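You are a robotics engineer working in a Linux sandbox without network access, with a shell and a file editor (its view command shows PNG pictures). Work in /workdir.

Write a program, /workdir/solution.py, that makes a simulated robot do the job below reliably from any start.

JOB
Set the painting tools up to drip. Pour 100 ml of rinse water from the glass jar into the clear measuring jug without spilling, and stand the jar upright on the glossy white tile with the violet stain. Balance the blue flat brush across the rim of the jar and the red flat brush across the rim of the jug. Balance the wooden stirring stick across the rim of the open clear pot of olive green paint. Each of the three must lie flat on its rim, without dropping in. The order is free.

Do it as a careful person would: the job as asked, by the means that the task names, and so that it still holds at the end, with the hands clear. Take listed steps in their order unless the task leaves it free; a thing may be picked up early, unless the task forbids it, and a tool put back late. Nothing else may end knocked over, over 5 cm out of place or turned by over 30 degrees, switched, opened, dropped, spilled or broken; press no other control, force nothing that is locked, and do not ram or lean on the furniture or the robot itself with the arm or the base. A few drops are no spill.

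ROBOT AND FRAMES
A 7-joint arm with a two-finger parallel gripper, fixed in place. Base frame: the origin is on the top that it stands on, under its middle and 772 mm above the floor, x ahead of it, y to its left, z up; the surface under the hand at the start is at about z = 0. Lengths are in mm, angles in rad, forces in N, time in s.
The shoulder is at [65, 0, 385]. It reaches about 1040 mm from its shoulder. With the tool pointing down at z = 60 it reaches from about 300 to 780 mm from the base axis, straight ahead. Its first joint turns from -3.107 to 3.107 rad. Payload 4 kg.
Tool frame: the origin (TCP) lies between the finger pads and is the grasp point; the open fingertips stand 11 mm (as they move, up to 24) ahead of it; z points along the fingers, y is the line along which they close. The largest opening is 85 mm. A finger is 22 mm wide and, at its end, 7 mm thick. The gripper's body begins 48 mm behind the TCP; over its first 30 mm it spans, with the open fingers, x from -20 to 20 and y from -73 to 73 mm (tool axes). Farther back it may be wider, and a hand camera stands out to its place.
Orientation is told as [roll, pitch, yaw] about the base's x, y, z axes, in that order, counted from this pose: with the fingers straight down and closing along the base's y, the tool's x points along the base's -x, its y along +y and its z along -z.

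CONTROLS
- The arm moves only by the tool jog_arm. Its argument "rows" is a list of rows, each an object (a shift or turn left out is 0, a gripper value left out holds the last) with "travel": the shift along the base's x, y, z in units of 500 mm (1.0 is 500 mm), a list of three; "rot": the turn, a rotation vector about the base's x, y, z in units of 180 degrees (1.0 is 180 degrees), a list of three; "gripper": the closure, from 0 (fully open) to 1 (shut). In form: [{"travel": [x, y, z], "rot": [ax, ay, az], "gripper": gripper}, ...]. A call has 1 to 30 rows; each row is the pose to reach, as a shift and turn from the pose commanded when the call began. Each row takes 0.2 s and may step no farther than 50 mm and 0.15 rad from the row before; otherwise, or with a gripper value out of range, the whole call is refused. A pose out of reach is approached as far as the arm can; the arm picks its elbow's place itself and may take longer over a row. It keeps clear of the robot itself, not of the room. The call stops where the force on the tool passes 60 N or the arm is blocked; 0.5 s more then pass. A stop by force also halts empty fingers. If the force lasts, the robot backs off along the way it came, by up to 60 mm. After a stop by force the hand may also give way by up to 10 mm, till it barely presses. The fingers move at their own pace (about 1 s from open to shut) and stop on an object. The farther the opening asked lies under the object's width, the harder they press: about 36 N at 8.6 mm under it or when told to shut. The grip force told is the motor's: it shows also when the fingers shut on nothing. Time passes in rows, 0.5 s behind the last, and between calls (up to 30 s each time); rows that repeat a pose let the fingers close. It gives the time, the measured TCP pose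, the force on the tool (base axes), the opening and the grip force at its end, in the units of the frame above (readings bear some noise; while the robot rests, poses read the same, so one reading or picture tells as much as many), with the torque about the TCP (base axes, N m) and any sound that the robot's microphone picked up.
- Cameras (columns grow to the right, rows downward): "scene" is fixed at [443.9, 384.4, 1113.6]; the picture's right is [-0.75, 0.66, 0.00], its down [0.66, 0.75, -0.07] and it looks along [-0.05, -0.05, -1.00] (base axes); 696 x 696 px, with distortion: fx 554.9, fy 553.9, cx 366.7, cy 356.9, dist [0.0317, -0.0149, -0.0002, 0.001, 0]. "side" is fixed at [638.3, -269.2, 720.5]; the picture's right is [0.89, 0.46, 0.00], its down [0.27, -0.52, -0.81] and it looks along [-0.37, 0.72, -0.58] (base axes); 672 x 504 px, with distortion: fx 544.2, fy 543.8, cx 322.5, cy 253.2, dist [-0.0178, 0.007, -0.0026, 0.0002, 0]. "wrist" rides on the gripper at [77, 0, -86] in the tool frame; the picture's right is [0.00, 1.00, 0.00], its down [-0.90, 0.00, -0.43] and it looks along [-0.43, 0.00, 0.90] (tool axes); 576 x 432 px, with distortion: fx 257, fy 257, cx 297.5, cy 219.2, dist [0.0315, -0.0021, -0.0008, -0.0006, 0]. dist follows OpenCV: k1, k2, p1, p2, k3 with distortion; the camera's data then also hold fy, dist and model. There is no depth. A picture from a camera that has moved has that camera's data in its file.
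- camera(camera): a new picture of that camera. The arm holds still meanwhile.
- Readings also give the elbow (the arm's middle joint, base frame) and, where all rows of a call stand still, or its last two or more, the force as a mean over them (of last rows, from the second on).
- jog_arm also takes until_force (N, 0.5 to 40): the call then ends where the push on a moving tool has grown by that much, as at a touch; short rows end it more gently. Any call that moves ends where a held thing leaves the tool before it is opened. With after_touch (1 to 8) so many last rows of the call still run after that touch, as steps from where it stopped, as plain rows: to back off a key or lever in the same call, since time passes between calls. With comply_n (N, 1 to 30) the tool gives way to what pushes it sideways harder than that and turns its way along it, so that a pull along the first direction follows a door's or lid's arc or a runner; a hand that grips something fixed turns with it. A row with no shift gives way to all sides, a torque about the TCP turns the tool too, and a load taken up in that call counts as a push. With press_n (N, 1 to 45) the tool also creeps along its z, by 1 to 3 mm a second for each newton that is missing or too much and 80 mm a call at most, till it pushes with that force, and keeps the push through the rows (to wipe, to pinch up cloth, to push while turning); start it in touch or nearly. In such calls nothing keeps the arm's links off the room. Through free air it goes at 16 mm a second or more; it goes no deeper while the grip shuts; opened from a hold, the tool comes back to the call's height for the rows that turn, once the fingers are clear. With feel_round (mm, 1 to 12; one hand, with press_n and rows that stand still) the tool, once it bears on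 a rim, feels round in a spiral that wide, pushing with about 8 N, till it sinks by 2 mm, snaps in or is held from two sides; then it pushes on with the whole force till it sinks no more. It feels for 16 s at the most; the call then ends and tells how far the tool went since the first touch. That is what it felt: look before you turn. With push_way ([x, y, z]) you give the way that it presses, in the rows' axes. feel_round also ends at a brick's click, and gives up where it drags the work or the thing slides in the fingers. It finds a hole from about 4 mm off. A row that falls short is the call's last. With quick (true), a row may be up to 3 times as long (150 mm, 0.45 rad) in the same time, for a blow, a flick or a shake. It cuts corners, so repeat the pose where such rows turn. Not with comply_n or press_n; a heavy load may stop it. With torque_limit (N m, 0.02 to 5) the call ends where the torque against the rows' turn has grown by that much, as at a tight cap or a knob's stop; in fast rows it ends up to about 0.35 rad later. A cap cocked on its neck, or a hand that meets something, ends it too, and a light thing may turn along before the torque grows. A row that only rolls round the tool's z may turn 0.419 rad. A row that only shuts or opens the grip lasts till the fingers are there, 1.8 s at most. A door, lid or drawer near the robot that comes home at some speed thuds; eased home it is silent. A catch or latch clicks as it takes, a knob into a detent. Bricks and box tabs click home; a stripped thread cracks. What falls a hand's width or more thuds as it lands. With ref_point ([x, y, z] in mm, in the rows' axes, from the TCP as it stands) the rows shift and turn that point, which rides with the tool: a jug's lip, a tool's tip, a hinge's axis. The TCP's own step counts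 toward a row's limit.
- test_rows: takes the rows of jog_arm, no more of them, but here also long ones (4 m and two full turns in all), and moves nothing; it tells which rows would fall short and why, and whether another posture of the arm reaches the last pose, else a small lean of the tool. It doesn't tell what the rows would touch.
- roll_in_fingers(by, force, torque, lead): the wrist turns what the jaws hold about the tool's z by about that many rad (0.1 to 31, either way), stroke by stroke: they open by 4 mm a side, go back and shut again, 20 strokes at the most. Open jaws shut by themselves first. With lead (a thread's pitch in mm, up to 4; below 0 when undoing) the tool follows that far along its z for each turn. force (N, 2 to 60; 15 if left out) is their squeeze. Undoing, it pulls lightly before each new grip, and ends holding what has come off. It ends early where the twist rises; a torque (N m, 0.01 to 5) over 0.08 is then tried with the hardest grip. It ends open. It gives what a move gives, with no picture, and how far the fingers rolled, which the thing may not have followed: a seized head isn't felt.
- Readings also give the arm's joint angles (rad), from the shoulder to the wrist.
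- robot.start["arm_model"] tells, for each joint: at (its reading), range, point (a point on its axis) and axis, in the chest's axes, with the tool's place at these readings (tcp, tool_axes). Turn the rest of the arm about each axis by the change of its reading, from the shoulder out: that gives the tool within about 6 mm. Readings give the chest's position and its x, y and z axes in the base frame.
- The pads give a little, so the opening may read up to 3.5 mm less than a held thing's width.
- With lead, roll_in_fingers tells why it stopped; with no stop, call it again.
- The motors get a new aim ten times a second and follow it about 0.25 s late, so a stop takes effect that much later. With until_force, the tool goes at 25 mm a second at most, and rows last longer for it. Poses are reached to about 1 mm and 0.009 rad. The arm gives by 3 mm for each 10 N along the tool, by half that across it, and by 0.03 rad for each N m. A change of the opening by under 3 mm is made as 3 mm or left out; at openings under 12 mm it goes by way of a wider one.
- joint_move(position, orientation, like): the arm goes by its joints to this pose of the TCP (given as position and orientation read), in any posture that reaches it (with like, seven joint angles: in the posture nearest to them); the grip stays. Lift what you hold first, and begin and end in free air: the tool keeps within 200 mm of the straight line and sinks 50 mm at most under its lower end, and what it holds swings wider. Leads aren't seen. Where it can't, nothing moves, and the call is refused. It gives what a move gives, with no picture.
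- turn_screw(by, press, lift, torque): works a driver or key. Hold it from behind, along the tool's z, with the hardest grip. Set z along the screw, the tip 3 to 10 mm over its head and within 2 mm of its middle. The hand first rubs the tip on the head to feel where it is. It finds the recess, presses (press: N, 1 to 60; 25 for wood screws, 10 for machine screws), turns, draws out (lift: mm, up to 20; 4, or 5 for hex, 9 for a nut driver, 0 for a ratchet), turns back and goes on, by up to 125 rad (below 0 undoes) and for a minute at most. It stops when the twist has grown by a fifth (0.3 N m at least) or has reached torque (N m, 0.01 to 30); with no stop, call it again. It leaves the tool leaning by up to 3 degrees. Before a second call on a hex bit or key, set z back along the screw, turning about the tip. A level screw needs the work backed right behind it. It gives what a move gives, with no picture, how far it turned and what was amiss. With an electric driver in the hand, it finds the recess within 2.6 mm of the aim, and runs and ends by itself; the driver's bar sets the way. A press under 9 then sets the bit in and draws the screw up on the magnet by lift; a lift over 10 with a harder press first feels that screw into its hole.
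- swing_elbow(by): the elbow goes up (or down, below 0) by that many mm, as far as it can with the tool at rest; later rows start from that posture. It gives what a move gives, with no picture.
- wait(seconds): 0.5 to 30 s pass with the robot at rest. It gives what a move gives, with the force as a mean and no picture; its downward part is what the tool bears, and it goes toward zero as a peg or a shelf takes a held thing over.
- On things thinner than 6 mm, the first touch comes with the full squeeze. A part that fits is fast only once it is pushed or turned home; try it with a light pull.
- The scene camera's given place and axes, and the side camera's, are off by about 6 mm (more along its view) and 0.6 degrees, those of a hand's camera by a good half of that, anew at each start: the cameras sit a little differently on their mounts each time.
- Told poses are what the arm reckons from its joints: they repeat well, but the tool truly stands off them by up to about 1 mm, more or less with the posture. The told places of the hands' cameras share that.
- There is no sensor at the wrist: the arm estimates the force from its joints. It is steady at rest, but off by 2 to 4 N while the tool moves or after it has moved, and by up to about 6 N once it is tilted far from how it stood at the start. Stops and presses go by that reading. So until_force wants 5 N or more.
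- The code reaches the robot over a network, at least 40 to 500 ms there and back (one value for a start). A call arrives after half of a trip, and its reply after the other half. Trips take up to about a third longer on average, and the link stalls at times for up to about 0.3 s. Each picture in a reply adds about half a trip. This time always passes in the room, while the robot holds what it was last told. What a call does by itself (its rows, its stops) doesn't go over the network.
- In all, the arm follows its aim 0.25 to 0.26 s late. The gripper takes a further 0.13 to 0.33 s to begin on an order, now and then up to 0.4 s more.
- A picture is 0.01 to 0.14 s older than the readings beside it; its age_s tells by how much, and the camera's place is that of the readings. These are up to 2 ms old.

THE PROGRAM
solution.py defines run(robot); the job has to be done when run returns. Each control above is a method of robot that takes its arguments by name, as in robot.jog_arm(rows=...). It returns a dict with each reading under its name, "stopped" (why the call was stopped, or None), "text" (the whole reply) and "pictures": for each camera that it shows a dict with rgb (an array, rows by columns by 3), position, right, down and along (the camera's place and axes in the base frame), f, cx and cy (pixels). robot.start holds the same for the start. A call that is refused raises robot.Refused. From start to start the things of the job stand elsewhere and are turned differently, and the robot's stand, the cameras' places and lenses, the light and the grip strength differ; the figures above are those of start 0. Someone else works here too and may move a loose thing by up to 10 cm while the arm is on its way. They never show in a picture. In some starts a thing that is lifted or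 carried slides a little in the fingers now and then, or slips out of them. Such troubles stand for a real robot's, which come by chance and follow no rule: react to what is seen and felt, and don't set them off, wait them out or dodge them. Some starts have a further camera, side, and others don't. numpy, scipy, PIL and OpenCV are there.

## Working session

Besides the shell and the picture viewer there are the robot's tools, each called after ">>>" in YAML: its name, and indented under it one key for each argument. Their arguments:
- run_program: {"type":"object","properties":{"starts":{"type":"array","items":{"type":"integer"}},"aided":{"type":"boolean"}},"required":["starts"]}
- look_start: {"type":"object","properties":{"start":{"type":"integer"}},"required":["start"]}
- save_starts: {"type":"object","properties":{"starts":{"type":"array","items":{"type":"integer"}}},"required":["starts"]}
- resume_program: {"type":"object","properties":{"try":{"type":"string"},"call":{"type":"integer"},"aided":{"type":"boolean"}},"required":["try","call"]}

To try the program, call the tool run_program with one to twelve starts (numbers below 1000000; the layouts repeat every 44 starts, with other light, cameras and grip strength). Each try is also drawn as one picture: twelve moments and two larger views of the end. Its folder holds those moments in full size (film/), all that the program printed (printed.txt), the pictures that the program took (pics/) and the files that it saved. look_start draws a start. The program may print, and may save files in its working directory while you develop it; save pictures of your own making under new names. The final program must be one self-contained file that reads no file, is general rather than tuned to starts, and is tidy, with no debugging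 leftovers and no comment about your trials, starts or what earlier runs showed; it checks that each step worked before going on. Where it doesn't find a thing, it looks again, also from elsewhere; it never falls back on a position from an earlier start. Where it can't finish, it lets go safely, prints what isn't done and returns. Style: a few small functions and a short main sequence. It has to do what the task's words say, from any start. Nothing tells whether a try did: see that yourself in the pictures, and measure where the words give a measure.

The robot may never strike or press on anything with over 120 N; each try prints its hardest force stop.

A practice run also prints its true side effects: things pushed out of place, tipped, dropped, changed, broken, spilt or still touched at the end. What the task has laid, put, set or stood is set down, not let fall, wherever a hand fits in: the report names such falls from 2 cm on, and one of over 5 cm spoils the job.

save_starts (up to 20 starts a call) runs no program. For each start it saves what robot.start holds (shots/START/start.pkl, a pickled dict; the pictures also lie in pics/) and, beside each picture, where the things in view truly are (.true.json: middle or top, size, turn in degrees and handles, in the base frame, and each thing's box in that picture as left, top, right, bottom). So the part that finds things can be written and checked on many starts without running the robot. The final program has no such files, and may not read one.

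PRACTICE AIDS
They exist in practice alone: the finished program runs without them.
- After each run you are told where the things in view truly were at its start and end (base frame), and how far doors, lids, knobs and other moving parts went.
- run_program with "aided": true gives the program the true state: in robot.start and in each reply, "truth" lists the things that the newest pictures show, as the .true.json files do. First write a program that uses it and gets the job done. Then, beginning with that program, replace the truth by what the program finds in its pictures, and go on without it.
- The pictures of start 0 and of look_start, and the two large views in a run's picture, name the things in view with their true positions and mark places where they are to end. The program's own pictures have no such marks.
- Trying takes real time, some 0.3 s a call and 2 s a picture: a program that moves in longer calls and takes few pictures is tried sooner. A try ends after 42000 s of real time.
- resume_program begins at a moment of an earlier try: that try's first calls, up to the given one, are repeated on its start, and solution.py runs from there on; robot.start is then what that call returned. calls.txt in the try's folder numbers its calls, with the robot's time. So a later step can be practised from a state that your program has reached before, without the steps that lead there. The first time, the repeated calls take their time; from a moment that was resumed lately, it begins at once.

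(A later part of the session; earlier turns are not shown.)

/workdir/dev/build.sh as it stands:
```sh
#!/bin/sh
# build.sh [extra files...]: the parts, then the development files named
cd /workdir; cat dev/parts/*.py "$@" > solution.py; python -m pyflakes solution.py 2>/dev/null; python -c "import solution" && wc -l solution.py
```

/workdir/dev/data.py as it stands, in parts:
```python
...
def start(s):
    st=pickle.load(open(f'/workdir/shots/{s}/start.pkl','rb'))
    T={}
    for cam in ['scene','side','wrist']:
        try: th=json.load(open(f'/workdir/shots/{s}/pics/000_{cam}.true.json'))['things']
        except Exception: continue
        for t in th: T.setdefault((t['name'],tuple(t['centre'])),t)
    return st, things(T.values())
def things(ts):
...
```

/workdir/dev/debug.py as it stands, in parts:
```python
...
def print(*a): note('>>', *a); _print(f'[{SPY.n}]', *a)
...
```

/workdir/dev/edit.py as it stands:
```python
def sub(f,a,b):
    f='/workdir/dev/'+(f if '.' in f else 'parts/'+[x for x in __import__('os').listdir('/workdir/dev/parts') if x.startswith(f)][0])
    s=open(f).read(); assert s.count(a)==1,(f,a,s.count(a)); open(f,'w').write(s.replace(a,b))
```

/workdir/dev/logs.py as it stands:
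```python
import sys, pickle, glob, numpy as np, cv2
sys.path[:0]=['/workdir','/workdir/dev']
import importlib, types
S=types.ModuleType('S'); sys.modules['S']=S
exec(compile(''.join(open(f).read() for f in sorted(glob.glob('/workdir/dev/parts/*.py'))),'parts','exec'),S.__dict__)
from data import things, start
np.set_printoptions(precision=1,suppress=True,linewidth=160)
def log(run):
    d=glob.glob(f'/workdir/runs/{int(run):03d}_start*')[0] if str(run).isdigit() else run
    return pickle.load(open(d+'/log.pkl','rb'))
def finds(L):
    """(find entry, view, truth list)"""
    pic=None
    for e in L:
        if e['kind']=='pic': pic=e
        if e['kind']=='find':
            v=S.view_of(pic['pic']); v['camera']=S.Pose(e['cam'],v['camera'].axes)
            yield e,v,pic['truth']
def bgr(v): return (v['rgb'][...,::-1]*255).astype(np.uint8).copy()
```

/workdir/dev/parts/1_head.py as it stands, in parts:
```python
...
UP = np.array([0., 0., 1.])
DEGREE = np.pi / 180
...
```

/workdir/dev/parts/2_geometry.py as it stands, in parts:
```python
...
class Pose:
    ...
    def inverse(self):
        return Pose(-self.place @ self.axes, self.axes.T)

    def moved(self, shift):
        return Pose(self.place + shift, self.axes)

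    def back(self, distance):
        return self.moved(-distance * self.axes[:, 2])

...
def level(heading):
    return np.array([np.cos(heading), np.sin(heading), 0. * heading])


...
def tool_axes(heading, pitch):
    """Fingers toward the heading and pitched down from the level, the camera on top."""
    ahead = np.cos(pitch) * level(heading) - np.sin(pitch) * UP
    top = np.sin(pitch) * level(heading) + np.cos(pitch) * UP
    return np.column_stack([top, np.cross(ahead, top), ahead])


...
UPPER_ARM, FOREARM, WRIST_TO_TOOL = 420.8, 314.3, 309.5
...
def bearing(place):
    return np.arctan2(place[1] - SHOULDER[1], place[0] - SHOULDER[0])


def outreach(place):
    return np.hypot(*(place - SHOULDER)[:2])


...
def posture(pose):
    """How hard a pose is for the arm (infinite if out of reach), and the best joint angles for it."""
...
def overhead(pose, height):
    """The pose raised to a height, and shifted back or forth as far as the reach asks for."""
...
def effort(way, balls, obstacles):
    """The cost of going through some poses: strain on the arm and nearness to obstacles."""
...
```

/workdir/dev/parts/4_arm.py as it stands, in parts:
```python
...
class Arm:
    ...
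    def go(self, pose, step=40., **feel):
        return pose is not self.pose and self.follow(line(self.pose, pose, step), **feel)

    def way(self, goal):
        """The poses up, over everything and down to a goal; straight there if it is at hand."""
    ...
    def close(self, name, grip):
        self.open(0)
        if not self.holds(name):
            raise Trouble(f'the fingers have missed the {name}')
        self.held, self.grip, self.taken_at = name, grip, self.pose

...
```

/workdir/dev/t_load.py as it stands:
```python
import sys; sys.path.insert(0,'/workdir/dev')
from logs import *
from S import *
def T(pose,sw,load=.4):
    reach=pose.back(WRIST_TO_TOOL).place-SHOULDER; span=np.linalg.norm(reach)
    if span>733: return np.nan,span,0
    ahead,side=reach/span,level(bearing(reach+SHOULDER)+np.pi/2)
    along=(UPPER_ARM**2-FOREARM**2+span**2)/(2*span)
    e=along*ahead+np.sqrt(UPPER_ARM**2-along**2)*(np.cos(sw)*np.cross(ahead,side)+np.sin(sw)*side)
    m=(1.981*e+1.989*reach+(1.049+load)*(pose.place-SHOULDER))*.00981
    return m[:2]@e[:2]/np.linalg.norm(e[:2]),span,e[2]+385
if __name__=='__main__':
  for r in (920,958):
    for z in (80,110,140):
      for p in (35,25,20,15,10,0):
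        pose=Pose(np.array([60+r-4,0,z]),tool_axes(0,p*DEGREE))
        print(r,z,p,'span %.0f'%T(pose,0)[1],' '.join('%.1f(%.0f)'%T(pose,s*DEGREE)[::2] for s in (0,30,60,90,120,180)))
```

View /workdir/view/m.png

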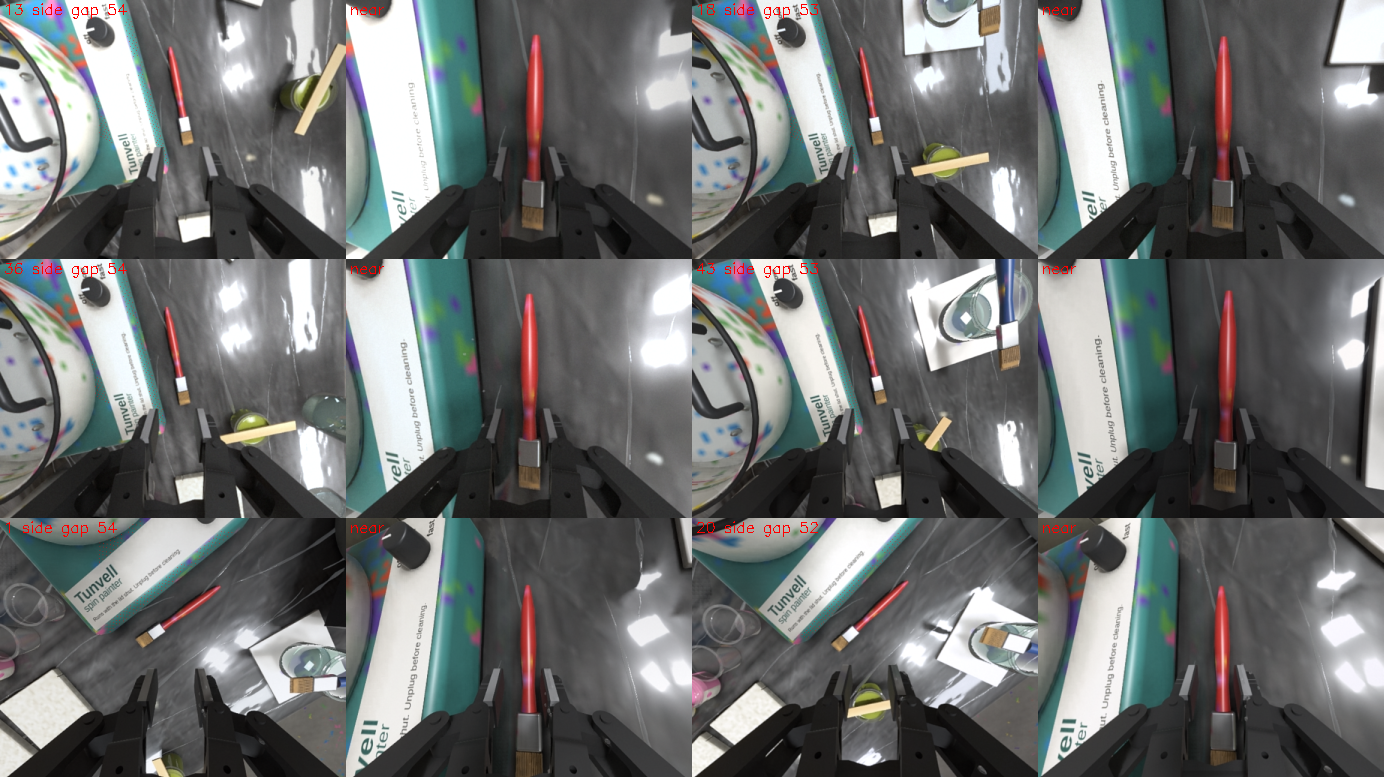

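```bash
cd /workdir/dev; python - <<'E'
from logs import *
from S import *
st,T=start(8); print({k:(np.round(p),round(np.degrees(y))) for k,(p,y) in T.items()})
p=np.array([*T['pot'][0],54.]); print(outreach(p),np.degrees(bearing(p)))
for h in range(0,360,45):
    g=Pose(p+23.5*UP,tool_axes(h*DEGREE,np.pi/2)); print(h,[round(posture(x)[0],1) for x in (overhead(g.moved(60*UP),250),g.moved(60*UP),g)])
E
```

```text
{'jar': (array([238., 470.]), 48), 'jug': (array([604., 660.]), 237), 'tile': (array([155., 302.]), 153), 'stick': (array([509., 283.]), -45), 'pot': (array([531., 535.]), 126), 'blue': (array([314., 191.]), 48), 'red': (array([357., 162.]), 43)}
712.7874858609682 48.64015390499234
0 [inf, np.float64(0.6), np.float64(0.5)]
45 [inf, np.float64(0.6), np.float64(0.5)]
90 [inf, np.float64(0.6), np.float64(0.5)]
135 [inf, np.float64(0.6), np.float64(0.5)]
180 [inf, np.float64(0.7), np.float64(0.6)]
225 [inf, np.float64(1.8), np.float64(1.7)]
270 [inf, np.float64(0.7), np.float64(0.6)]
315 [inf, np.float64(0.7), np.float64(0.6)]
```

```bash
cd /workdir/dev; python - <<'E'
from edit import sub
sub('2','''    """The pose raised to a height, and shifted back or forth as far as the reach asks for."""''','''    """The pose raised to a height, and shifted in or out as far as the reach asks for."""''')
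sub('2','''    forward, raised = pose.axes[:, 2] * [1, 1, 0], pose.moved((height - pose.place[2]) * UP)
    options = (raised.moved(shift * forward) for shift in (0, -40, 40, -80, 80, -160, 160, -240))
''','''    raised, outward = pose.moved((height - pose.place[2]) * UP), level(bearing(pose.back(WRIST_TO_TOOL).place))
    options = (raised.moved(shift * outward) for shift in (0, -30, 30, -60, 60, -120, -200))
''')
sub('6',"effort(way[-1:], balls","effort(way[::2], balls")
sub('6','''    arm.close(name, bench.things[name].inverse() @ arm.pose)''','''    arm.go(arm.pose.moved(-7 * abs(arm.pose.axes[2, 1]) * UP))  # the lower of two leaning fingers rises as it closes
    arm.close(name, bench.things[name].inverse() @ arm.pose)''')
E
(time python t_plan3.py $(seq 0 21) > /tmp/a.txt 2>&1 &  python t_plan3.py $(seq 22 43) > /tmp/b.txt 2>&1; wait) 2>&1 | grep real; cat /tmp/a.txt /tmp/b.txt | grep  "NO\|rror\|lay  [12] \|^ 8\|^22" | cut -c1-140;  python t_plan2.py 1 3 20 22 35 36 18
```

```text
real	2m23.075s
 8 views  9 [12, 12] | blue 144 p75/  0 lay 17 v15 | stick  49 p75/  0 lay  9 v21 | red  27 p59/-10 lay  5 v12
20 views  6 [10, 16] | blue 138 p75/  0 lay 11 v20 | stick  36 p90/  0 lay 24 v27 | red  19 p49/-10 lay  2 v 4
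22 views  6 [19, 10] | blue   3 p34/ 10 lay  1 v 5 | stick  37 p90/  0 lay 24 v22 | red  35 p72/-10 lay 24 v29
24 views  7 [20, 11] | blue  23 p42/  0 lay  1 v 6 | stick  33 p90/  0 lay 24 v25 | red  36 p70/-20 lay 14 v19
35 views  6 [10, 19] | blue 150 p75/  0 lay 10 v20 | stick  45 p75/  0 lay 13 v21 | red  10 p49/-10 lay  1 v 4
39 views  6 [16, 11] | blue  25 p42/  0 lay  2 v 5 | stick  42 p90/  0 lay 24 v23 | red  53 p72/-10 lay 16 v19
 1 | jar 15 az  45 | pour  18 0s az -17 p 11 r 71 Nm 31.8 | tile  11 az 121 short  0 Nm 20.7 span 490
 3 | jar  4 az 105 | pour 143 2s az -58 p 74 r  0 Nm 19.3 | tile  88 az  15 short  0 Nm 27.0 span 498
20 | jar 13 az  30 | pour  14 0s az -17 p 11 r 71 Nm 33.1 | tile  68 az 121 short  0 Nm 19.4 span 458
22 | jar  9 az  30 | pour 171 2s az -58 p 74 r -0 Nm 23.5 | tile   3 az   0 short 28 Nm 35.0 span 717
35 | jar 12 az-106 | pour  12 0s az  17 p 11 r-71 Nm 33.7 | tile  66 az-121 short  0 Nm 19.1 span 451
36 | jar 13 az  90 | pour 106 2s az-110 p 69 r-14 Nm 17.3 | tile   3 az   0 short 28 Nm 35.1 span 717
18 | jar 11 az  75 | pour  60 1s az-139 p 59 r-28 Nm 13.4 | tile  56 az   0 short  0 Nm 30.2 span 629
```

```bash
cd /workdir/dev; ./build.sh dev/debug.py
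```

```text
1024 solution.py
```

>>> run_program:
  starts: [89,95,96,110,124,119,123,91,121,94,114,112]

```text
start 89: the program ran to its end; ended at 554 s after 294 calls; force stops 0; side effects: none; picture: runs/016_start89/film.png
truly, at the start (base frame, mm): rinse jar middle [406.0, 470.0, 50.0], turned -85.0 degrees; measuring jug middle [562.0, 804.0, 73.0], turned 86.0 degrees; mixing tile middle [95.0, 286.0, 4.0], turned -140.0 degrees; flat brush middle [314.0, 262.0, 8.0], turned 48.0 degrees; stirring stick middle [509.0, 354.0, 2.0], turned -45.0 degrees; pot of olive paint middle [322.0, 591.0, 27.0], turned 133.0 degrees; flat brush middle [357.0, 233.0, 8.0], turned 43.0 degrees
truly, at the end (base frame, mm): rinse jar middle [95.0, 287.0, 58.0], turned 20.0 degrees; measuring jug middle [562.0, 804.0, 73.0], turned 86.0 degrees; mixing tile middle [95.0, 286.0, 4.0], turned -140.0 degrees; flat brush middle [313.0, 262.0, 8.0], turned 48.0 degrees; stirring stick middle [322.0, 592.0, 56.0], turned 45.0 degrees; pot of olive paint middle [322.0, 591.0, 27.0], turned 133.0 degrees; flat brush middle [564.0, 795.0, 152.0], turned -134.0 degrees; canvas middle [732.0, 612.0, 9.0], turned -133.0 degrees; canvas middle [604.0, 484.0, 9.0], turned -138.0 degrees
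truly, parts that move: heat switch turns from 8 (shut) to -8 (open) degrees: 8 at the start, 8 to 8 on the way, 8 at the end; speed dial turns from 0 (shut) to 120 (open) degrees: 0 at the start, 0 to 0 on the way, 0 at the end; dial turns from 0 (shut) to 355 (open) degrees: 0 at the start, 0 to 0 on the way, 0 at the end; pouring medium pump slides from 0 (shut) to 13 (open) mm: -0 at the start, -0 to -0 on the way, -0 at the end; spin painter lid turns from 0 (shut) to 98 (open) degrees: -0 at the start, -0 to -0 on the way, -0 at the end; spin platter turns from 0 (shut) to 360 (open) degrees: -0 at the start, -0 to -0 on the way, -0 at the end; drying cabinet door turns from 0 (shut) to 115 (open) degrees: 0 at the start, 0 to 0 on the way, 0 at the end
[116] poured 99 ml
[158] balance: a pose is out of reach
[170] balance: the arm finds no way there
[181] balance: the arm finds no way there
[294] not done: the blue brush across the jar
[294] real 7151 s, cpu 81 s

start 95: the program ran to its end; ended at 563 s after 277 calls; force stops 0; side effects: none; picture: runs/016_start95/film.png
truly, at the start (base frame, mm): rinse jar middle [416.0, 602.0, 50.0], turned 151.0 degrees; measuring jug middle [622.0, 681.0, 73.0], turned 30.0 degrees; mixing tile middle [146.0, 323.0, 4.0], turned -154.0 degrees; flat brush middle [314.0, 191.0, 8.0], turned 48.0 degrees; stirring stick middle [509.0, 283.0, 2.0], turned -45.0 degrees; pot of olive paint middle [375.0, 453.0, 27.0], turned -34.0 degrees; flat brush middle [357.0, 162.0, 8.0], turned 43.0 degrees; spin painter lid middle [541.0, -60.0, 165.0], turned to -0.0 degrees (shut 0.0, open 98.0); pouring medium pump middle [756.0, 123.0, 200.0], slid to -0.0 (shut 0.0, open 13.0); speed dial middle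 [339.0, 15.0, 81.0], turned to 0.0 degrees (shut 0.0, open 120.0); spin platter middle [541.0, -60.0, 91.0], turned to -0.0 degrees (shut 0.0, open 360.0)
truly, at the end (base frame, mm): rinse jar middle [140.0, 321.0, 58.0], turned -118.0 degrees; measuring jug middle [622.0, 681.0, 73.0], turned 30.0 degrees; mixing tile middle [146.0, 323.0, 4.0], turned -154.0 degrees; flat brush middle [314.0, 191.0, 8.0], turned 48.0 degrees; stirring stick middle [374.0, 452.0, 56.0], turned -30.0 degrees; pot of olive paint middle [375.0, 453.0, 27.0], turned -34.0 degrees; flat brush middle [613.0, 675.0, 151.0], turned -150.0 degrees; canvas middle [732.0, 541.0, 9.0], turned -133.0 degrees; canvas middle [604.0, 414.0, 9.0], turned -138.0 degrees; pot of red paint middle [831.0, 442.0, 27.0], turned -143.0 degrees; pot of yellow paint middle [778.0, 375.0, 27.0], turned -143.0 degrees; pot of pink paint middle [714.0, 318.0, 27.0], turned -143.0 degrees
truly, parts that move: spin painter lid turns from 0 (shut) to 98 (open) degrees: -0 at the start, -0 to -0 on the way, -0 at the end; pouring medium pump slides from 0 (shut) to 13 (open) mm: -0 at the start, -0 to -0 on the way, -0 at the end; speed dial turns from 0 (shut) to 120 (open) degrees: 0 at the start, 0 to 0 on the way, 0 at the end; spin platter turns from 0 (shut) to 360 (open) degrees: -0 at the start, -0 to -0 on the way, -0 at the end
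[97] poured 97 ml
[142] balance: the arm finds no way there
[153] balance: the arm finds no way there
[164] balance: the arm finds no way there
[277] not done: the blue brush across the jar
[277] real 1886 s, cpu 74 s

start 96: the program ran to its end; ended at 540 s after 262 calls; force stops 0; side effects: none; picture: runs/016_start96/film.png
truly, at the start (base frame, mm): rinse jar middle [238.0, 470.0, 50.0], turned 48.0 degrees; measuring jug middle [612.0, 672.0, 73.0], turned 57.0 degrees; mixing tile middle [155.0, 302.0, 4.0], turned 153.0 degrees; flat brush middle [314.0, 191.0, 8.0], turned 48.0 degrees; stirring stick middle [509.0, 283.0, 2.0], turned -45.0 degrees; pot of olive paint middle [531.0, 535.0, 27.0], turned 126.0 degrees; flat brush middle [357.0, 162.0, 8.0], turned 43.0 degrees; heat switch middle [284.0, -171.0, 279.0], turned to 8.0 degrees (shut 8.0, open -8.0); dial middle [301.0, -279.0, 388.0], turned to 0.0 degrees (shut 0.0, open 355.0); spin painter lid middle [541.0, -60.0, 165.0], turned to -0.0 degrees (shut 0.0, open 98.0); wind-up timer middle [301.0, -279.0, 357.0], turned -135.0 degrees; speed dial middle [339.0, 15.0, 81.0], turned to 0.0 degrees (shut 0.0, open 120.0); spin platter middle [541.0, -60.0, 91.0], turned to -0.0 degrees (shut 0.0, open 360.0); spin painter middle [519.0, -38.0, 80.0], turned -135.0 degrees; pouring medium pump middle [756.0, 123.0, 200.0], slid to -0.0 (shut 0.0, open 13.0)
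truly, at the end (base frame, mm): rinse jar middle [153.0, 303.0, 58.0], turned 67.0 degrees; measuring jug middle [612.0, 672.0, 73.0], turned 57.0 degrees; mixing tile middle [155.0, 302.0, 4.0], turned 153.0 degrees; flat brush middle [140.0, 301.0, 115.0], turned 15.0 degrees; stirring stick middle [531.0, 537.0, 56.0], turned -75.0 degrees; pot of olive paint middle [531.0, 535.0, 27.0], turned 126.0 degrees; flat brush middle [610.0, 664.0, 151.0], turned -164.0 degrees; canvas middle [732.0, 541.0, 9.0], turned -133.0 degrees; canvas middle [604.0, 414.0, 9.0], turned -138.0 degrees; pot of red paint middle [831.0, 442.0, 27.0], turned -143.0 degrees; pot of yellow paint middle [778.0, 375.0, 27.0], turned -143.0 degrees; pot of pink paint middle [714.0, 318.0, 27.0], turned -143.0 degrees
truly, parts that move: heat switch turns from 8 (shut) to -8 (open) degrees: 8 at the start, 8 to 8 on the way, 8 at the end; dial turns from 0 (shut) to 355 (open) degrees: 0 at the start, 0 to 0 on the way, 0 at the end; spin painter lid turns from 0 (shut) to 98 (open) degrees: -0 at the start, -0 to -0 on the way, -0 at the end; speed dial turns from 0 (shut) to 120 (open) degrees: 0 at the start, 0 to 0 on the way, 0 at the end; spin platter turns from 0 (shut) to 360 (open) degrees: -0 at the start, -0 to -0 on the way, -0 at the end; pouring medium pump slides from 0 (shut) to 13 (open) mm: -0 at the start, -0 to -0 on the way, -0 at the end
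[91] poured 98 ml
[262] done
[262] real 6801 s, cpu 77 s

start 110: the program ran to its end; ended at 437 s after 285 calls; force stops 0; side effects: none; picture: runs/016_start110/film.png
truly, at the start (base frame, mm): rinse jar middle [614.0, 465.0, 50.0], turned -151.0 degrees; measuring jug middle [419.0, 283.0, 73.0], turned -146.0 degrees; mixing tile middle [815.0, 642.0, 4.0], turned 114.0 degrees; flat brush middle [499.0, 622.0, 8.0], turned -132.0 degrees; stirring stick middle [304.0, 530.0, 2.0], turned 135.0 degrees; pot of olive paint middle [409.0, 491.0, 27.0], turned 139.0 degrees; flat brush middle [456.0, 651.0, 8.0], turned -137.0 degrees; canvas middle [209.0, 400.0, 9.0], turned 42.0 degrees; pouring medium pump middle [57.0, 690.0, 200.0], slid to -0.0 (shut 0.0, open 13.0); pot of pink paint middle [99.0, 495.0, 27.0], turned 37.0 degrees; mixing cup middle [156.0, 559.0, 27.0], turned 45.0 degrees; pot of yellow paint middle [35.0, 438.0, 27.0], turned 37.0 degrees; canvas middle [81.0, 272.0, 9.0], turned 47.0 degrees; mixing cup middle [205.0, 629.0, 27.0], turned 45.0 degrees
truly, at the end (base frame, mm): rinse jar middle [792.0, 623.0, 58.0], turned -135.0 degrees; measuring jug middle [419.0, 283.0, 73.0], turned -146.0 degrees; mixing tile middle [815.0, 642.0, 4.0], turned 114.0 degrees; flat brush middle [800.0, 630.0, 115.0], turned -133.0 degrees; stirring stick middle [410.0, 492.0, 56.0], turned 135.0 degrees; pot of olive paint middle [409.0, 491.0, 27.0], turned 139.0 degrees; flat brush middle [435.0, 299.0, 152.0], turned -105.0 degrees; canvas middle [209.0, 400.0, 9.0], turned 42.0 degrees; canvas middle [81.0, 272.0, 9.0], turned 47.0 degrees
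truly, parts that move: pouring medium pump slides from 0 (shut) to 13 (open) mm: -0 at the start, -0 to -0 on the way, -0 at the end; speed dial turns from 0 (shut) to 120 (open) degrees: 0 at the start, 0 to 0 on the way, 0 at the end; spin painter lid turns from 0 (shut) to 98 (open) degrees: -0 at the start, -0 to -0 on the way, -0 at the end; spin platter turns from 0 (shut) to 360 (open) degrees: -0 at the start, -0 to -0 on the way, -0 at the end; heat switch turns from 8 (shut) to -8 (open) degrees: 8 at the start, 8 to 8 on the way, 8 at the end
[94] poured 101 ml
[285] done
[285] real 5901 s, cpu 79 s

start 124: the program ran to its end; ended at 526 s after 319 calls; force stops 0; side effects: none; picture: runs/016_start124/film.png
truly, at the start (base frame, mm): rinse jar middle [491.0, 359.0, 50.0], turned -9.0 degrees; measuring jug middle [294.0, 191.0, 73.0], turned -129.0 degrees; mixing tile middle [704.0, 754.0, 4.0], turned -8.0 degrees; flat brush middle [464.0, 657.0, 8.0], turned -132.0 degrees; stirring stick middle [269.0, 566.0, 2.0], turned 135.0 degrees; pot of olive paint middle [383.0, 483.0, 27.0], turned 129.0 degrees; flat brush middle [421.0, 687.0, 8.0], turned -137.0 degrees
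truly, at the end (base frame, mm): rinse jar middle [687.0, 736.0, 58.0], turned -45.0 degrees; measuring jug middle [294.0, 191.0, 73.0], turned -129.0 degrees; mixing tile middle [704.0, 754.0, 4.0], turned -8.0 degrees; flat brush middle [695.0, 744.0, 115.0], turned -136.0 degrees; stirring stick middle [382.0, 484.0, 56.0], turned 135.0 degrees; pot of olive paint middle [383.0, 483.0, 27.0], turned 129.0 degrees; flat brush middle [297.0, 209.0, 152.0], turned -31.0 degrees; canvas middle [169.0, 429.0, 9.0], turned 43.0 degrees; canvas middle [46.0, 308.0, 9.0], turned 47.0 degrees
truly, parts that move: speed dial turns from 0 (shut) to 120 (open) degrees: 0 at the start, 0 to 0 on the way, 0 at the end; pouring medium pump slides from 0 (shut) to 13 (open) mm: -0 at the start, -0 to -0 on the way, -0 at the end; spin painter lid turns from 0 (shut) to 98 (open) degrees: -0 at the start, -0 to -0 on the way, -0 at the end; spin platter turns from 0 (shut) to 360 (open) degrees: -0 at the start, -0 to -0 on the way, -0 at the end; heat switch turns from 8 (shut) to -8 (open) degrees: 8 at the start, 8 to 8 on the way, 8 at the end; drying cabinet door turns from 0 (shut) to 115 (open) degrees: 0 at the start, 0 to 0 on the way, 0 at the end; dial turns from 0 (shut) to 355 (open) degrees: 0 at the start, 0 to 0 on the way, 0 at the end
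[92] poured 99 ml
[193] balance: something is in the way
[319] done
[319] real 6894 s, cpu 86 s

start 119: the program ran to its end; ended at 530 s after 300 calls; force stops 0; side effects: none; picture: runs/016_start119/film.png
truly, at the start (base frame, mm): rinse jar middle [464.0, 314.0, 50.0], turned 48.0 degrees; measuring jug middle [317.0, 199.0, 73.0], turned -39.0 degrees; mixing tile middle [753.0, 694.0, 4.0], turned 33.0 degrees; flat brush middle [464.0, 657.0, 8.0], turned -132.0 degrees; stirring stick middle [322.0, 539.0, 2.0], turned 104.0 degrees; pot of olive paint middle [393.0, 417.0, 27.0], turned -166.0 degrees; flat brush middle [421.0, 687.0, 8.0], turned -137.0 degrees
truly, at the end (base frame, mm): rinse jar middle [736.0, 675.0, 58.0], turned 11.0 degrees; measuring jug middle [317.0, 199.0, 73.0], turned -39.0 degrees; mixing tile middle [753.0, 694.0, 4.0], turned 33.0 degrees; flat brush middle [464.0, 657.0, 8.0], turned -130.0 degrees; stirring stick middle [393.0, 418.0, 56.0], turned 105.0 degrees; pot of olive paint middle [393.0, 417.0, 27.0], turned -166.0 degrees; flat brush middle [305.0, 214.0, 151.0], turned -75.0 degrees; canvas middle [173.0, 435.0, 9.0], turned 42.0 degrees; canvas middle [46.0, 308.0, 9.0], turned 47.0 degrees
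truly, parts that move: pouring medium pump slides from 0 (shut) to 13 (open) mm: -0 at the start, -0 to -0 on the way, -0 at the end; spin painter lid turns from 0 (shut) to 98 (open) degrees: -0 at the start, -0 to -0 on the way, -0 at the end; speed dial turns from 0 (shut) to 120 (open) degrees: 0 at the start, 0 to 0 on the way, 0 at the end; spin platter turns from 0 (shut) to 360 (open) degrees: -0 at the start, -0 to -0 on the way, -0 at the end; heat switch turns from 8 (shut) to -8 (open) degrees: 8 at the start, 8 to 8 on the way, 8 at the end
[105] poured 100 ml
[144] balance: the fingers have missed the blue
[163] balance: the fingers have missed the blue
[182] balance: the fingers have missed the blue
[300] not done: the blue brush across the jar
[300] real 6912 s, cpu 93 s

start 123: the program ran to its end; ended at 569 s after 289 calls; force stops 0; side effects: none; picture: runs/016_start123/film.png
truly, at the start (base frame, mm): rinse jar middle [195.0, -380.0, 50.0], turned -44.0 degrees; measuring jug middle [226.0, -927.0, 73.0], turned 177.0 degrees; mixing tile middle [226.0, -176.0, 4.0], turned -170.0 degrees; flat brush middle [63.0, -407.0, 8.0], turned -87.0 degrees; stirring stick middle [-16.0, -622.0, 2.0], turned -163.0 degrees; pot of olive paint middle [309.0, -666.0, 27.0], turned 58.0 degrees; flat brush middle [12.0, -417.0, 8.0], turned -92.0 degrees; speed dial middle [-79.0, -300.0, 81.0], turned to 0.0 degrees (shut 0.0, open 120.0); spin painter lid middle [-275.0, -390.0, 165.0], turned to -0.0 degrees (shut 0.0, open 98.0); heat switch middle [-172.0, -130.0, 279.0], turned to 8.0 degrees (shut 8.0, open -8.0); pouring medium pump middle [-298.0, -672.0, 200.0], slid to -0.0 (shut 0.0, open 13.0); spin platter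 middle [-275.0, -390.0, 91.0], turned to -0.0 degrees (shut 0.0, open 360.0); mixing cup middle [-150.0, -610.0, 27.0], turned 90.0 degrees; spin painter middle [-243.0, -390.0, 80.0], turned 90.0 degrees
truly, at the end (base frame, mm): rinse jar middle [228.0, -177.0, 58.0], turned -19.0 degrees; measuring jug middle [226.0, -927.0, 73.0], turned 177.0 degrees; mixing tile middle [226.0, -176.0, 4.0], turned -170.0 degrees; flat brush middle [240.0, -175.0, 115.0], turned -178.0 degrees; stirring stick middle [311.0, -667.0, 56.0], turned -90.0 degrees; pot of olive paint middle [309.0, -666.0, 27.0], turned 58.0 degrees; flat brush middle [14.0, -416.0, 8.0], turned -83.0 degrees; canvas middle [15.0, -770.0, 9.0], turned 87.0 degrees
truly, parts that move: speed dial turns from 0 (shut) to 120 (open) degrees: 0 at the start, 0 to 0 on the way, 0 at the end; spin painter lid turns from 0 (shut) to 98 (open) degrees: -0 at the start, -0 to -0 on the way, -0 at the end; heat switch turns from 8 (shut) to -8 (open) degrees: 8 at the start, 8 to 8 on the way, 8 at the end; pouring medium pump slides from 0 (shut) to 13 (open) mm: -0 at the start, -0 to -0 on the way, -0 at the end; spin platter turns from 0 (shut) to 360 (open) degrees: -0 at the start, -0 to -0 on the way, -0 at the end; dial turns from 0 (shut) to 355 (open) degrees: 0 at the start, 0 to 0 on the way, 0 at the end; drying cabinet door turns from 0 (shut) to 115 (open) degrees: 0 at the start, 0 to 0 on the way, 0 at the end
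[101] poured 97 ml
[227] balance: the fingers have missed the red
[245] balance: the fingers have missed the red
[263] balance: the fingers have missed the red
[289] not done: the red brush across the jug
[289] real 7277 s, cpu 74 s

start 91: the program ran to its end; ended at 448 s after 261 calls; force stops 0; side effects: none; picture: runs/016_start91/film.png
truly, at the start (base frame, mm): rinse jar middle [460.0, 403.0, 50.0], turned 45.0 degrees; measuring jug middle [362.0, 295.0, 73.0], turned 49.0 degrees; mixing tile middle [600.0, 484.0, 4.0], turned 16.0 degrees; flat brush middle [428.0, 622.0, 8.0], turned -132.0 degrees; stirring stick middle [223.0, 552.0, 2.0], turned -67.0 degrees; pot of olive paint middle [341.0, 474.0, 27.0], turned -81.0 degrees; flat brush middle [385.0, 651.0, 8.0], turned -137.0 degrees; pouring medium pump middle [-14.0, 690.0, 200.0], slid to -0.0 (shut 0.0, open 13.0); pot lid middle [-88.0, 513.0, 50.0], turned 45.0 degrees; pot of yellow paint middle [-35.0, 438.0, 27.0], turned 37.0 degrees
truly, at the end (base frame, mm): rinse jar middle [600.0, 487.0, 58.0], turned -64.0 degrees; measuring jug middle [362.0, 295.0, 73.0], turned 49.0 degrees; mixing tile middle [600.0, 484.0, 4.0], turned 16.0 degrees; flat brush middle [608.0, 497.0, 115.0], turned -136.0 degrees; stirring stick middle [342.0, 475.0, 56.0], turned -90.0 degrees; pot of olive paint middle [341.0, 474.0, 27.0], turned -81.0 degrees; flat brush middle [354.0, 290.0, 151.0], turned -76.0 degrees; canvas middle [138.0, 400.0, 9.0], turned 42.0 degrees
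truly, parts that move: pouring medium pump slides from 0 (shut) to 13 (open) mm: -0 at the start, -0 to -0 on the way, -0 at the end; speed dial turns from 0 (shut) to 120 (open) degrees: 0 at the start, 0 to 0 on the way, 0 at the end; spin painter lid turns from 0 (shut) to 98 (open) degrees: -0 at the start, -0 to -0 on the way, -0 at the end; spin platter turns from 0 (shut) to 360 (open) degrees: -0 at the start, -0 to -0 on the way, -0 at the end; heat switch turns from 8 (shut) to -8 (open) degrees: 8 at the start, 8 to 8 on the way, 8 at the end
[92] poured 96 ml
[261] done
[261] real 1524 s, cpu 79 s

start 121: the program ran to its end; ended at 411 s after 273 calls; force stops 0; side effects: none; picture: runs/016_start121/film.png
truly, at the start (base frame, mm): rinse jar middle [489.0, 399.0, 50.0], turned -49.0 degrees; measuring jug middle [395.0, 293.0, 73.0], turned -39.0 degrees; mixing tile middle [649.0, 587.0, 4.0], turned -45.0 degrees; flat brush middle [429.0, 622.0, 8.0], turned -132.0 degrees; stirring stick middle [233.0, 530.0, 2.0], turned 135.0 degrees; pot of olive paint middle [449.0, 493.0, 27.0], turned -131.0 degrees; flat brush middle [385.0, 651.0, 8.0], turned -137.0 degrees
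truly, at the end (base frame, mm): rinse jar middle [643.0, 594.0, 58.0], turned -137.0 degrees; measuring jug middle [395.0, 293.0, 73.0], turned -39.0 degrees; mixing tile middle [649.0, 587.0, 4.0], turned -45.0 degrees; flat brush middle [653.0, 604.0, 115.0], turned -136.0 degrees; stirring stick middle [449.0, 492.0, 56.0], turned 135.0 degrees; pot of olive paint middle [449.0, 493.0, 27.0], turned -131.0 degrees; flat brush middle [388.0, 306.0, 151.0], turned -119.0 degrees; canvas middle [138.0, 399.0, 9.0], turned 42.0 degrees; canvas middle [11.0, 272.0, 9.0], turned 47.0 degrees; mixing cup middle [85.0, 559.0, 27.0], turned 45.0 degrees
truly, parts that move: speed dial turns from 0 (shut) to 120 (open) degrees: 0 at the start, 0 to 0 on the way, 0 at the end; pouring medium pump slides from 0 (shut) to 13 (open) mm: -0 at the start, -0 to -0 on the way, -0 at the end; spin painter lid turns from 0 (shut) to 98 (open) degrees: -0 at the start, -0 to -0 on the way, -0 at the end; spin platter turns from 0 (shut) to 360 (open) degrees: -0 at the start, -0 to -0 on the way, -0 at the end; heat switch turns from 8 (shut) to -8 (open) degrees: 8 at the start, 8 to 8 on the way, 8 at the end
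[92] poured 99 ml
[273] done
[273] real 5341 s, cpu 81 s

start 94: the program ran to its end; ended at 555 s after 325 calls; force stops 0; side effects: none; picture: runs/016_start94/film.png
truly, at the start (base frame, mm): rinse jar middle [406.0, 308.0, 50.0], turned -89.0 degrees; measuring jug middle [229.0, 193.0, 73.0], turned 49.0 degrees; mixing tile middle [733.0, 619.0, 4.0], turned 75.0 degrees; flat brush middle [393.0, 587.0, 8.0], turned -132.0 degrees; stirring stick middle [172.0, 473.0, 2.0], turned 150.0 degrees; pot of olive paint middle [522.0, 435.0, 27.0], turned 54.0 degrees; flat brush middle [350.0, 616.0, 8.0], turned -137.0 degrees
truly, at the end (base frame, mm): rinse jar middle [725.0, 614.0, 58.0], turned -149.0 degrees; measuring jug middle [229.0, 193.0, 73.0], turned 49.0 degrees; mixing tile middle [733.0, 619.0, 4.0], turned 75.0 degrees; flat brush middle [736.0, 621.0, 115.0], turned -135.0 degrees; stirring stick middle [521.0, 436.0, 56.0], turned 165.0 degrees; pot of olive paint middle [522.0, 435.0, 27.0], turned 54.0 degrees; flat brush middle [218.0, 178.0, 151.0], turned 105.0 degrees; canvas middle [103.0, 364.0, 9.0], turned 42.0 degrees; canvas middle [-25.0, 237.0, 9.0], turned 47.0 degrees; pot of pink paint middle [-7.0, 460.0, 27.0], turned 37.0 degrees; pot of yellow paint middle [-71.0, 403.0, 27.0], turned 37.0 degrees; mixing cup middle [50.0, 523.0, 27.0], turned 45.0 degrees; pot of red paint middle [-124.0, 336.0, 27.0], turned 37.0 degrees
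truly, parts that move: speed dial turns from 0 (shut) to 120 (open) degrees: 0 at the start, 0 to 0 on the way, 0 at the end; pouring medium pump slides from 0 (shut) to 13 (open) mm: -0 at the start, -0 to -0 on the way, -0 at the end; spin painter lid turns from 0 (shut) to 98 (open) degrees: -0 at the start, -0 to -0 on the way, -0 at the end; spin platter turns from 0 (shut) to 360 (open) degrees: -0 at the start, -0 to -0 on the way, -0 at the end; heat switch turns from 8 (shut) to -8 (open) degrees: 8 at the start, 8 to 8 on the way, 8 at the end; drying cabinet door turns from 0 (shut) to 115 (open) degrees: 0 at the start, 0 to 0 on the way, 0 at the end
[115] poured 99 ml
[325] done
[325] real 7247 s, cpu 92 s

start 114: the program ran to its end; ended at 545 s after 277 calls; force stops 0; side effects: none; picture: runs/016_start114/film.png
truly, at the start (base frame, mm): rinse jar middle [299.0, -517.0, 50.0], turned -116.0 degrees; measuring jug middle [117.0, -244.0, 73.0], turned -58.0 degrees; mixing tile middle [501.0, -683.0, 4.0], turned -48.0 degrees; flat brush middle [622.0, -499.0, 8.0], turned 138.0 degrees; stirring stick middle [498.0, -336.0, 2.0], turned 34.0 degrees; pot of olive paint middle [475.0, -495.0, 27.0], turned -58.0 degrees; flat brush middle [651.0, -455.0, 8.0], turned 133.0 degrees; pouring medium pump middle [690.0, -56.0, 200.0], slid to -0.0 (shut 0.0, open 13.0); canvas middle [400.0, -208.0, 9.0], turned -48.0 degrees
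truly, at the end (base frame, mm): rinse jar middle [500.0, -681.0, 58.0], turned -153.0 degrees; measuring jug middle [117.0, -244.0, 73.0], turned -58.0 degrees; mixing tile middle [501.0, -683.0, 4.0], turned -48.0 degrees; flat brush middle [505.0, -693.0, 115.0], turned 120.0 degrees; stirring stick middle [475.0, -497.0, 56.0], turned 30.0 degrees; pot of olive paint middle [475.0, -495.0, 27.0], turned -58.0 degrees; flat brush middle [117.0, -228.0, 152.0], turned -136.0 degrees; canvas middle [272.0, -81.0, 9.0], turned -43.0 degrees; canvas middle [400.0, -208.0, 9.0], turned -48.0 degrees; pot of red paint middle [371.0, 18.0, 27.0], turned -53.0 degrees; pot of yellow paint middle [438.0, -35.0, 27.0], turned -53.0 degrees; pot of pink paint middle [495.0, -99.0, 27.0], turned -53.0 degrees
truly, parts that move: pouring medium pump slides from 0 (shut) to 13 (open) mm: -0 at the start, -0 to -0 on the way, -0 at the end; speed dial turns from 0 (shut) to 120 (open) degrees: 0 at the start, 0 to 0 on the way, 0 at the end; spin painter lid turns from 0 (shut) to 98 (open) degrees: -0 at the start, -0 to -0 on the way, -0 at the end; spin platter turns from 0 (shut) to 360 (open) degrees: -0 at the start, -0 to -0 on the way, -0 at the end
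[96] poured 99 ml
[277] done
[277] real 6824 s, cpu 79 s

start 112: the program ran to its end; ended at 536 s after 295 calls; force stops 0; side effects: none; picture: runs/016_start112/film.png
truly, at the start (base frame, mm): rinse jar middle [495.0, 325.0, 50.0], turned -38.0 degrees; measuring jug middle [314.0, 135.0, 73.0], turned -2.0 degrees; mixing tile middle [743.0, 662.0, 4.0], turned 152.0 degrees; flat brush middle [464.0, 587.0, 8.0], turned -132.0 degrees; stirring stick middle [269.0, 495.0, 2.0], turned 135.0 degrees; pot of olive paint middle [380.0, 433.0, 27.0], turned 119.0 degrees; flat brush middle [421.0, 616.0, 8.0], turned -137.0 degrees
truly, at the end (base frame, mm): rinse jar middle [729.0, 650.0, 58.0], turned -77.0 degrees; measuring jug middle [314.0, 135.0, 73.0], turned -2.0 degrees; mixing tile middle [743.0, 662.0, 4.0], turned 152.0 degrees; flat brush middle [737.0, 657.0, 115.0], turned -135.0 degrees; stirring stick middle [380.0, 434.0, 56.0], turned 135.0 degrees; pot of olive paint middle [380.0, 433.0, 27.0], turned 119.0 degrees; flat brush middle [296.0, 142.0, 151.0], turned -45.0 degrees; canvas middle [173.0, 364.0, 9.0], turned 42.0 degrees; canvas middle [46.0, 237.0, 9.0], turned 47.0 degrees
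truly, parts that move: speed dial turns from 0 (shut) to 120 (open) degrees: 0 at the start, 0 to 0 on the way, 0 at the end; pouring medium pump slides from 0 (shut) to 13 (open) mm: -0 at the start, -0 to -0 on the way, -0 at the end; spin painter lid turns from 0 (shut) to 98 (open) degrees: -0 at the start, -0 to -0 on the way, -0 at the end; spin platter turns from 0 (shut) to 360 (open) degrees: -0 at the start, -0 to -0 on the way, -0 at the end; drying cabinet door turns from 0 (shut) to 115 (open) degrees: 0 at the start, 0 to 0 on the way, 0 at the end
[92] poured 98 ml
[295] done
[295] real 6856 s, cpu 82 s
```

```bash
cd /workdir/runs; f() { grep -v "force on the tool chan\|swing_elbow" 016_start$1/trace.txt | grep -B$3 -A$4 -m1 "$2" | cut -c1-230; }; echo == 119; f 119 "missed" 5 5; echo == 123; f 123 "missed" 5 5;  echo == 89; f 89 "out of reach" 7 9; echo == 95; f 95 "no way there$" 9 1; echo == 124; f 124 "in the way" 5 9
```

```text
== 119
[128 268s] find tile 1.24 sight 130 [753.2 692.    0. ] h34 off 1
[134 275s] find blue 1.60 sight 130 [464.2 656.    0. ] h-132 off 0
[137 279s] enter blue -> [437.2 626.4  23.9] az48 pitch42 roll0 q[ 1.2  1.   0.2  1.6 -0.3 -0.3 -0. ]
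[140 282s] find blue 1.55 in_place 110 [464.2 657.    0. ] h-132 off 1
[142 287s] lower touch True at 13.9 over goal, F [0.3, -0.2, -1.1]
>> balance: the fingers have missed the blue
[153 300s] find blue 1.54 sight 130 [464.2 657.    0. ] h-131 off 1
[156 304s] enter blue -> [437.7 626.9  23.9] az49 pitch42 roll0 q[ 1.2  1.   0.2  1.6 -0.3 -0.3  0. ]
[159 307s] find blue 1.59 in_place 110 [464.2 657.    0. ] h-131 off 0
[161 312s] lower touch True at 13.9 over goal, F [1.1, -1.8, -0.1]
>> balance: the fingers have missed the blue
== 123
[211 369s] find pot 1.28 sight 130 [ 310.9 -666.8    0. ] h-76 off 0
[217 383s] find red 1.55 sight 130 [  13.9 -419.8    0. ] h-91 off 0
[220 403s] enter red -> [  17.4 -456.6   24.7] az100 pitch49 roll-10 q[-1.7  1.3 -0.4  0.9  0.4  1.7  2.8]
[223 406s] find red 1.55 in_place 110 [  12.9 -421.8    0. ] h-91 off 2
[225 410s] lower touch True at 17.6 over goal, F [1.3, 0.9, -0.2]
>> balance: the fingers have missed the red
[235 437s] find red 1.53 sight 130 [  14.9 -420.8    0. ] h-88 off 1
[238 457s] enter red -> [  20.3 -457.4   24.7] az103 pitch49 roll-10 q[-1.8  1.3 -0.6  0.9  0.6  1.8  2.8]
[241 460s] find red 1.55 in_place 110 [  14.9 -421.8    0. ] h-88 off 1
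[243 464s] lower touch True at 17.8 over goal, F [-0.6, 0.8, 3.6]
>> balance: the fingers have missed the red
== 89
[143 327s] enter blue -> [320.9 272.2  25.5] az-132 pitch75 roll0 q[ 1.4  0.9  0.9  1.8 -0.7  1.  -2.4]
[146 330s] find blue 1.68 in_place 110 [314.9 267.4   0. ] h48 off 3
[148 335s] lower touch True at 14.0 over goal, F [-1.2, 1.2, 2.7]
[150 337s] close blue gap 14.0 grip [10.6  0.6 25.5] az179 pitch75 roll0 q[ 1.3  1.1  0.8  1.8 -0.9  0.9 -2.3]
[156 344s] find jar 0.90 sight 130 [ 96.9 282.4   8. ] h-157 off 7
   short: would fall short: row 2, 3, 4, 5, 6 (row 2: the arm would meet the robot's body; short by 18.0 mm and 0.017 rad; another posture of the arm reaches the last pose)
   [158] jog_arm stopped None [181.4, 225.5, 259.2] [-0.4, 0.7, 0.7]
>> balance: a pose is out of reach
   [160] jog_arm stopped None [181.6, 225.6, 260.3] [-0.2, 0.9, 1.1]
[165 350s] find jar 0.85 sight 130 [ 96.9 281.4   8. ] h-157 off 1
   short: would fall short: row 3, 4, 5, 6 (row 3: the arm would meet the robot's body; short by 29.0 mm and 0.035 rad; another posture of the arm reaches the last pose)
   REFUSED joint_move it found no way there; nothing moved
   REFUSED joint_move it found no way there; nothing moved
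   short: would fall short: row 3, 4, 5, 6 (row 3: the arm would meet the robot's body; short by 39.0 mm and 0.035 rad; another posture of the arm reaches the last pose)
>> balance: the arm finds no way there
[176 357s] find jar 0.96 sight 130 [ 92.9 285.4   8. ] h-157 off 6
   short: would fall short: row 3, 4, 5, 6 (row 3: the arm would meet the robot's body; short by 37.0 mm and 0.035 rad; another posture of the arm reaches the last pose)
== 95
[124 301s] enter blue -> [321.1 198.3  25.5] az-132 pitch75 roll0 q[ 1.1  0.8  0.6  2.  -0.5  0.8 -2.5]
[127 304s] find blue 1.67 in_place 110 [315.1 194.6   0. ] h48 off 4
[129 309s] lower touch True at 14.1 over goal, F [-1.0, 0.7, 2.4]
[131 312s] close blue gap 14.0 grip [10.5 -0.  25.6] az-180 pitch75 roll0 q[ 1.   1.   0.5  2.  -0.7  0.6 -2.4]
[137 319s] find jar 1.10 sight 130 [141.1 318.6   8. ] h-179 off 1
   short: would fall short: row 4, 5 (row 4: the arm would meet the robot's body; short by 26.0 mm and 0.0 rad; another posture of the arm reaches the last pose)
   REFUSED joint_move it found no way there; nothing moved
   REFUSED joint_move it found no way there; nothing moved
   short: would fall short: row 3, 4, 5, 6 (row 3: the arm would meet the robot's body; short by 5.0 mm and 0.0 rad; another posture of the arm reaches the last pose)
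>> balance: the arm finds no way there
[148 328s] find jar 1.15 sight 130 [141.1 318.6   8. ] h-179 off 0
== 124
[176 315s] enter stick -> [268.1 567.5  23.5] az135 pitch90 roll0 q[ 1.2  1.   0.   1.2 -0.   0.9  1.2]
[179 318s] find stick 1.39 in_place 110 [216.1 531.5   0. ] h-47 off 63
[185 325s] find stick 1.54 sight 130 [227.1 520.5   0. ] h-47 off 62
[188 329s] enter stick -> [227.1 520.5  23.5] az133 pitch90 roll0 q[ 1.3  0.9  0.   1.5 -0.   0.8  1.1]
[191 332s] find stick 1.52 in_place 110 [228.1 520.5   0. ] h-47 off 1
>> balance: something is in the way
[202 347s] find stick 1.60 sight 130 [227.1 520.5   0. ] h-47 off 0
[205 351s] enter stick -> [227.1 520.5  23.5] az133 pitch90 roll0 q[ 1.3  0.9  0.   1.5 -0.1  0.8  1.1]
[208 354s] find stick 1.51 in_place 110 [227.1 520.5   0. ] h-47 off 0
[210 360s] lower touch True at 14.0 over goal, F [-0.5, -0.6, 1.9]
[212 362s] close stick gap 18.0 grip [ 0.6 -0.9 23.5] az-166 pitch90 roll-0 q[ 1.3  1.1  0.   1.5 -0.1  0.6  1.1]
[218 369s] find pot 2.25 sight 130 [382.1 484.5   0. ] h39 off 0
[221 373s] enter pot -> [381.9 483.5  77.5] az149 pitch90 roll-0 q[ 1.   0.9  0.1  1.3 -0.1  0.9  1.4]
[224 375s] find pot 0.67 in_place 110 [383.1 483.5   0. ] h39 off 1
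[226 380s] lower touch False at 0.0 over goal, F [1.2, 1.9, 3.5]
```

```bash
cd /workdir/dev; cat > /tmp/b.py <<'E'
import sys; sys.path.insert(0,'/workdir/dev')
from logs import *
for s,a,b in ((119,140,145),(123,223,228),(123,241,245),(124,189,194)):
    for e in log(f'/workdir/runs/016_start{s}'):
        if e['kind'] in('jog_arm','wait') and a<=e['n']<=b:
            r=e['r']; row=e['kw'].get('rows',[{}])[-1]; print(s,e['n'],np.array(row.get('travel',[0,0,0]))*500,row.get('gripper'),r['position'],r['contact_force'],r['finger_gap'],r['finger_force'],str(r['stopped'])[:30])
E
python /tmp/b.py
```

```text
119 141 [  0.   0. -24.] None [437.6, 625.9, 29.6] [0.2, -2.3, -1.7] 30.4 0.1 None
119 142 [  0.   0. -20.] None [437.4, 626.2, 23.8] [0.3, -0.2, -1.1] 30.4 0.6 stopped in row 12: the force o
119 143 [ 0.  0. -0.] None [437.4, 626.2, 23.8] [0.6, 0.2, -1.8] 30.4 0.1 None
119 144 [0 0 0] 1.0 [437.5, 626.2, 24.2] [-0.2, -1.6, -1.9] 24.0 36.6 None
119 145 [0 0 0] None [437.5, 626.2, 24.2] [-0.2, -1.4, -1.8] 24.0 37.0 None
123 224 [  0.   0. -24.] None [17.4, -456.9, 30.2] [0.4, 0.4, -1.0] 30.4 0.1 None
123 225 [  0.   0. -20.] None [17.6, -457.1, 28.3] [1.3, 0.9, -0.2] 30.4 0.1 stopped in row 7: the force on
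123 226 [ 0.   0.  -1.2] None [17.6, -457.1, 28.3] [1.1, 1.2, 1.5] 30.4 0.0 None
123 227 [0 0 0] 1.0 [18.1, -457.6, 28.4] [3.0, 0.1, 1.4] 23.9 29.5 None
123 228 [0 0 0] None [17.9, -457.5, 28.4] [3.1, -0.2, 1.7] 23.9 29.6 None
123 242 [  0.   0. -24.] None [20.8, -457.2, 30.7] [0.5, 0.7, 1.8] 30.4 0.0 None
123 243 [  0.   0. -20.] None [20.5, -457.5, 28.5] [-0.6, 0.8, 3.6] 30.4 0.0 stopped in row 6: the force on
123 244 [ 0.   0.  -1.2] None [20.6, -457.5, 28.4] [-0.5, 1.5, 5.3] 30.4 0.1 None
123 245 [0 0 0] 1.0 [21.0, -458.1, 28.3] [0.2, 0.8, 5.0] 23.9 30.4 None
124 189 [  0.   0. -65.] None [227.6, 520.8, 52.6] [0.8, 0.7, 0.5] 29.9 0.0 None
124 190 [0 0 0] None [227.6, 520.6, 53.1] [0.8, 1.6, 0.6] 29.9 0.0 None
124 192 [  0.   0. -24.] None [228.3, 521.7, 33.6] [1.4, 1.2, 3.2] 29.9 0.0 stopped in row 5: the force on
124 193 [-1.2 -1.2 -4.1] None [227.1, 521.1, 33.5] [-0.8, 3.0, 3.9] 29.9 1.1 stopped in row 1: the force on
124 194 [0 0 0] None [227.7, 520.2, 33.5] [1.4, 0.3, 4.1] 29.9 0.3 None
```

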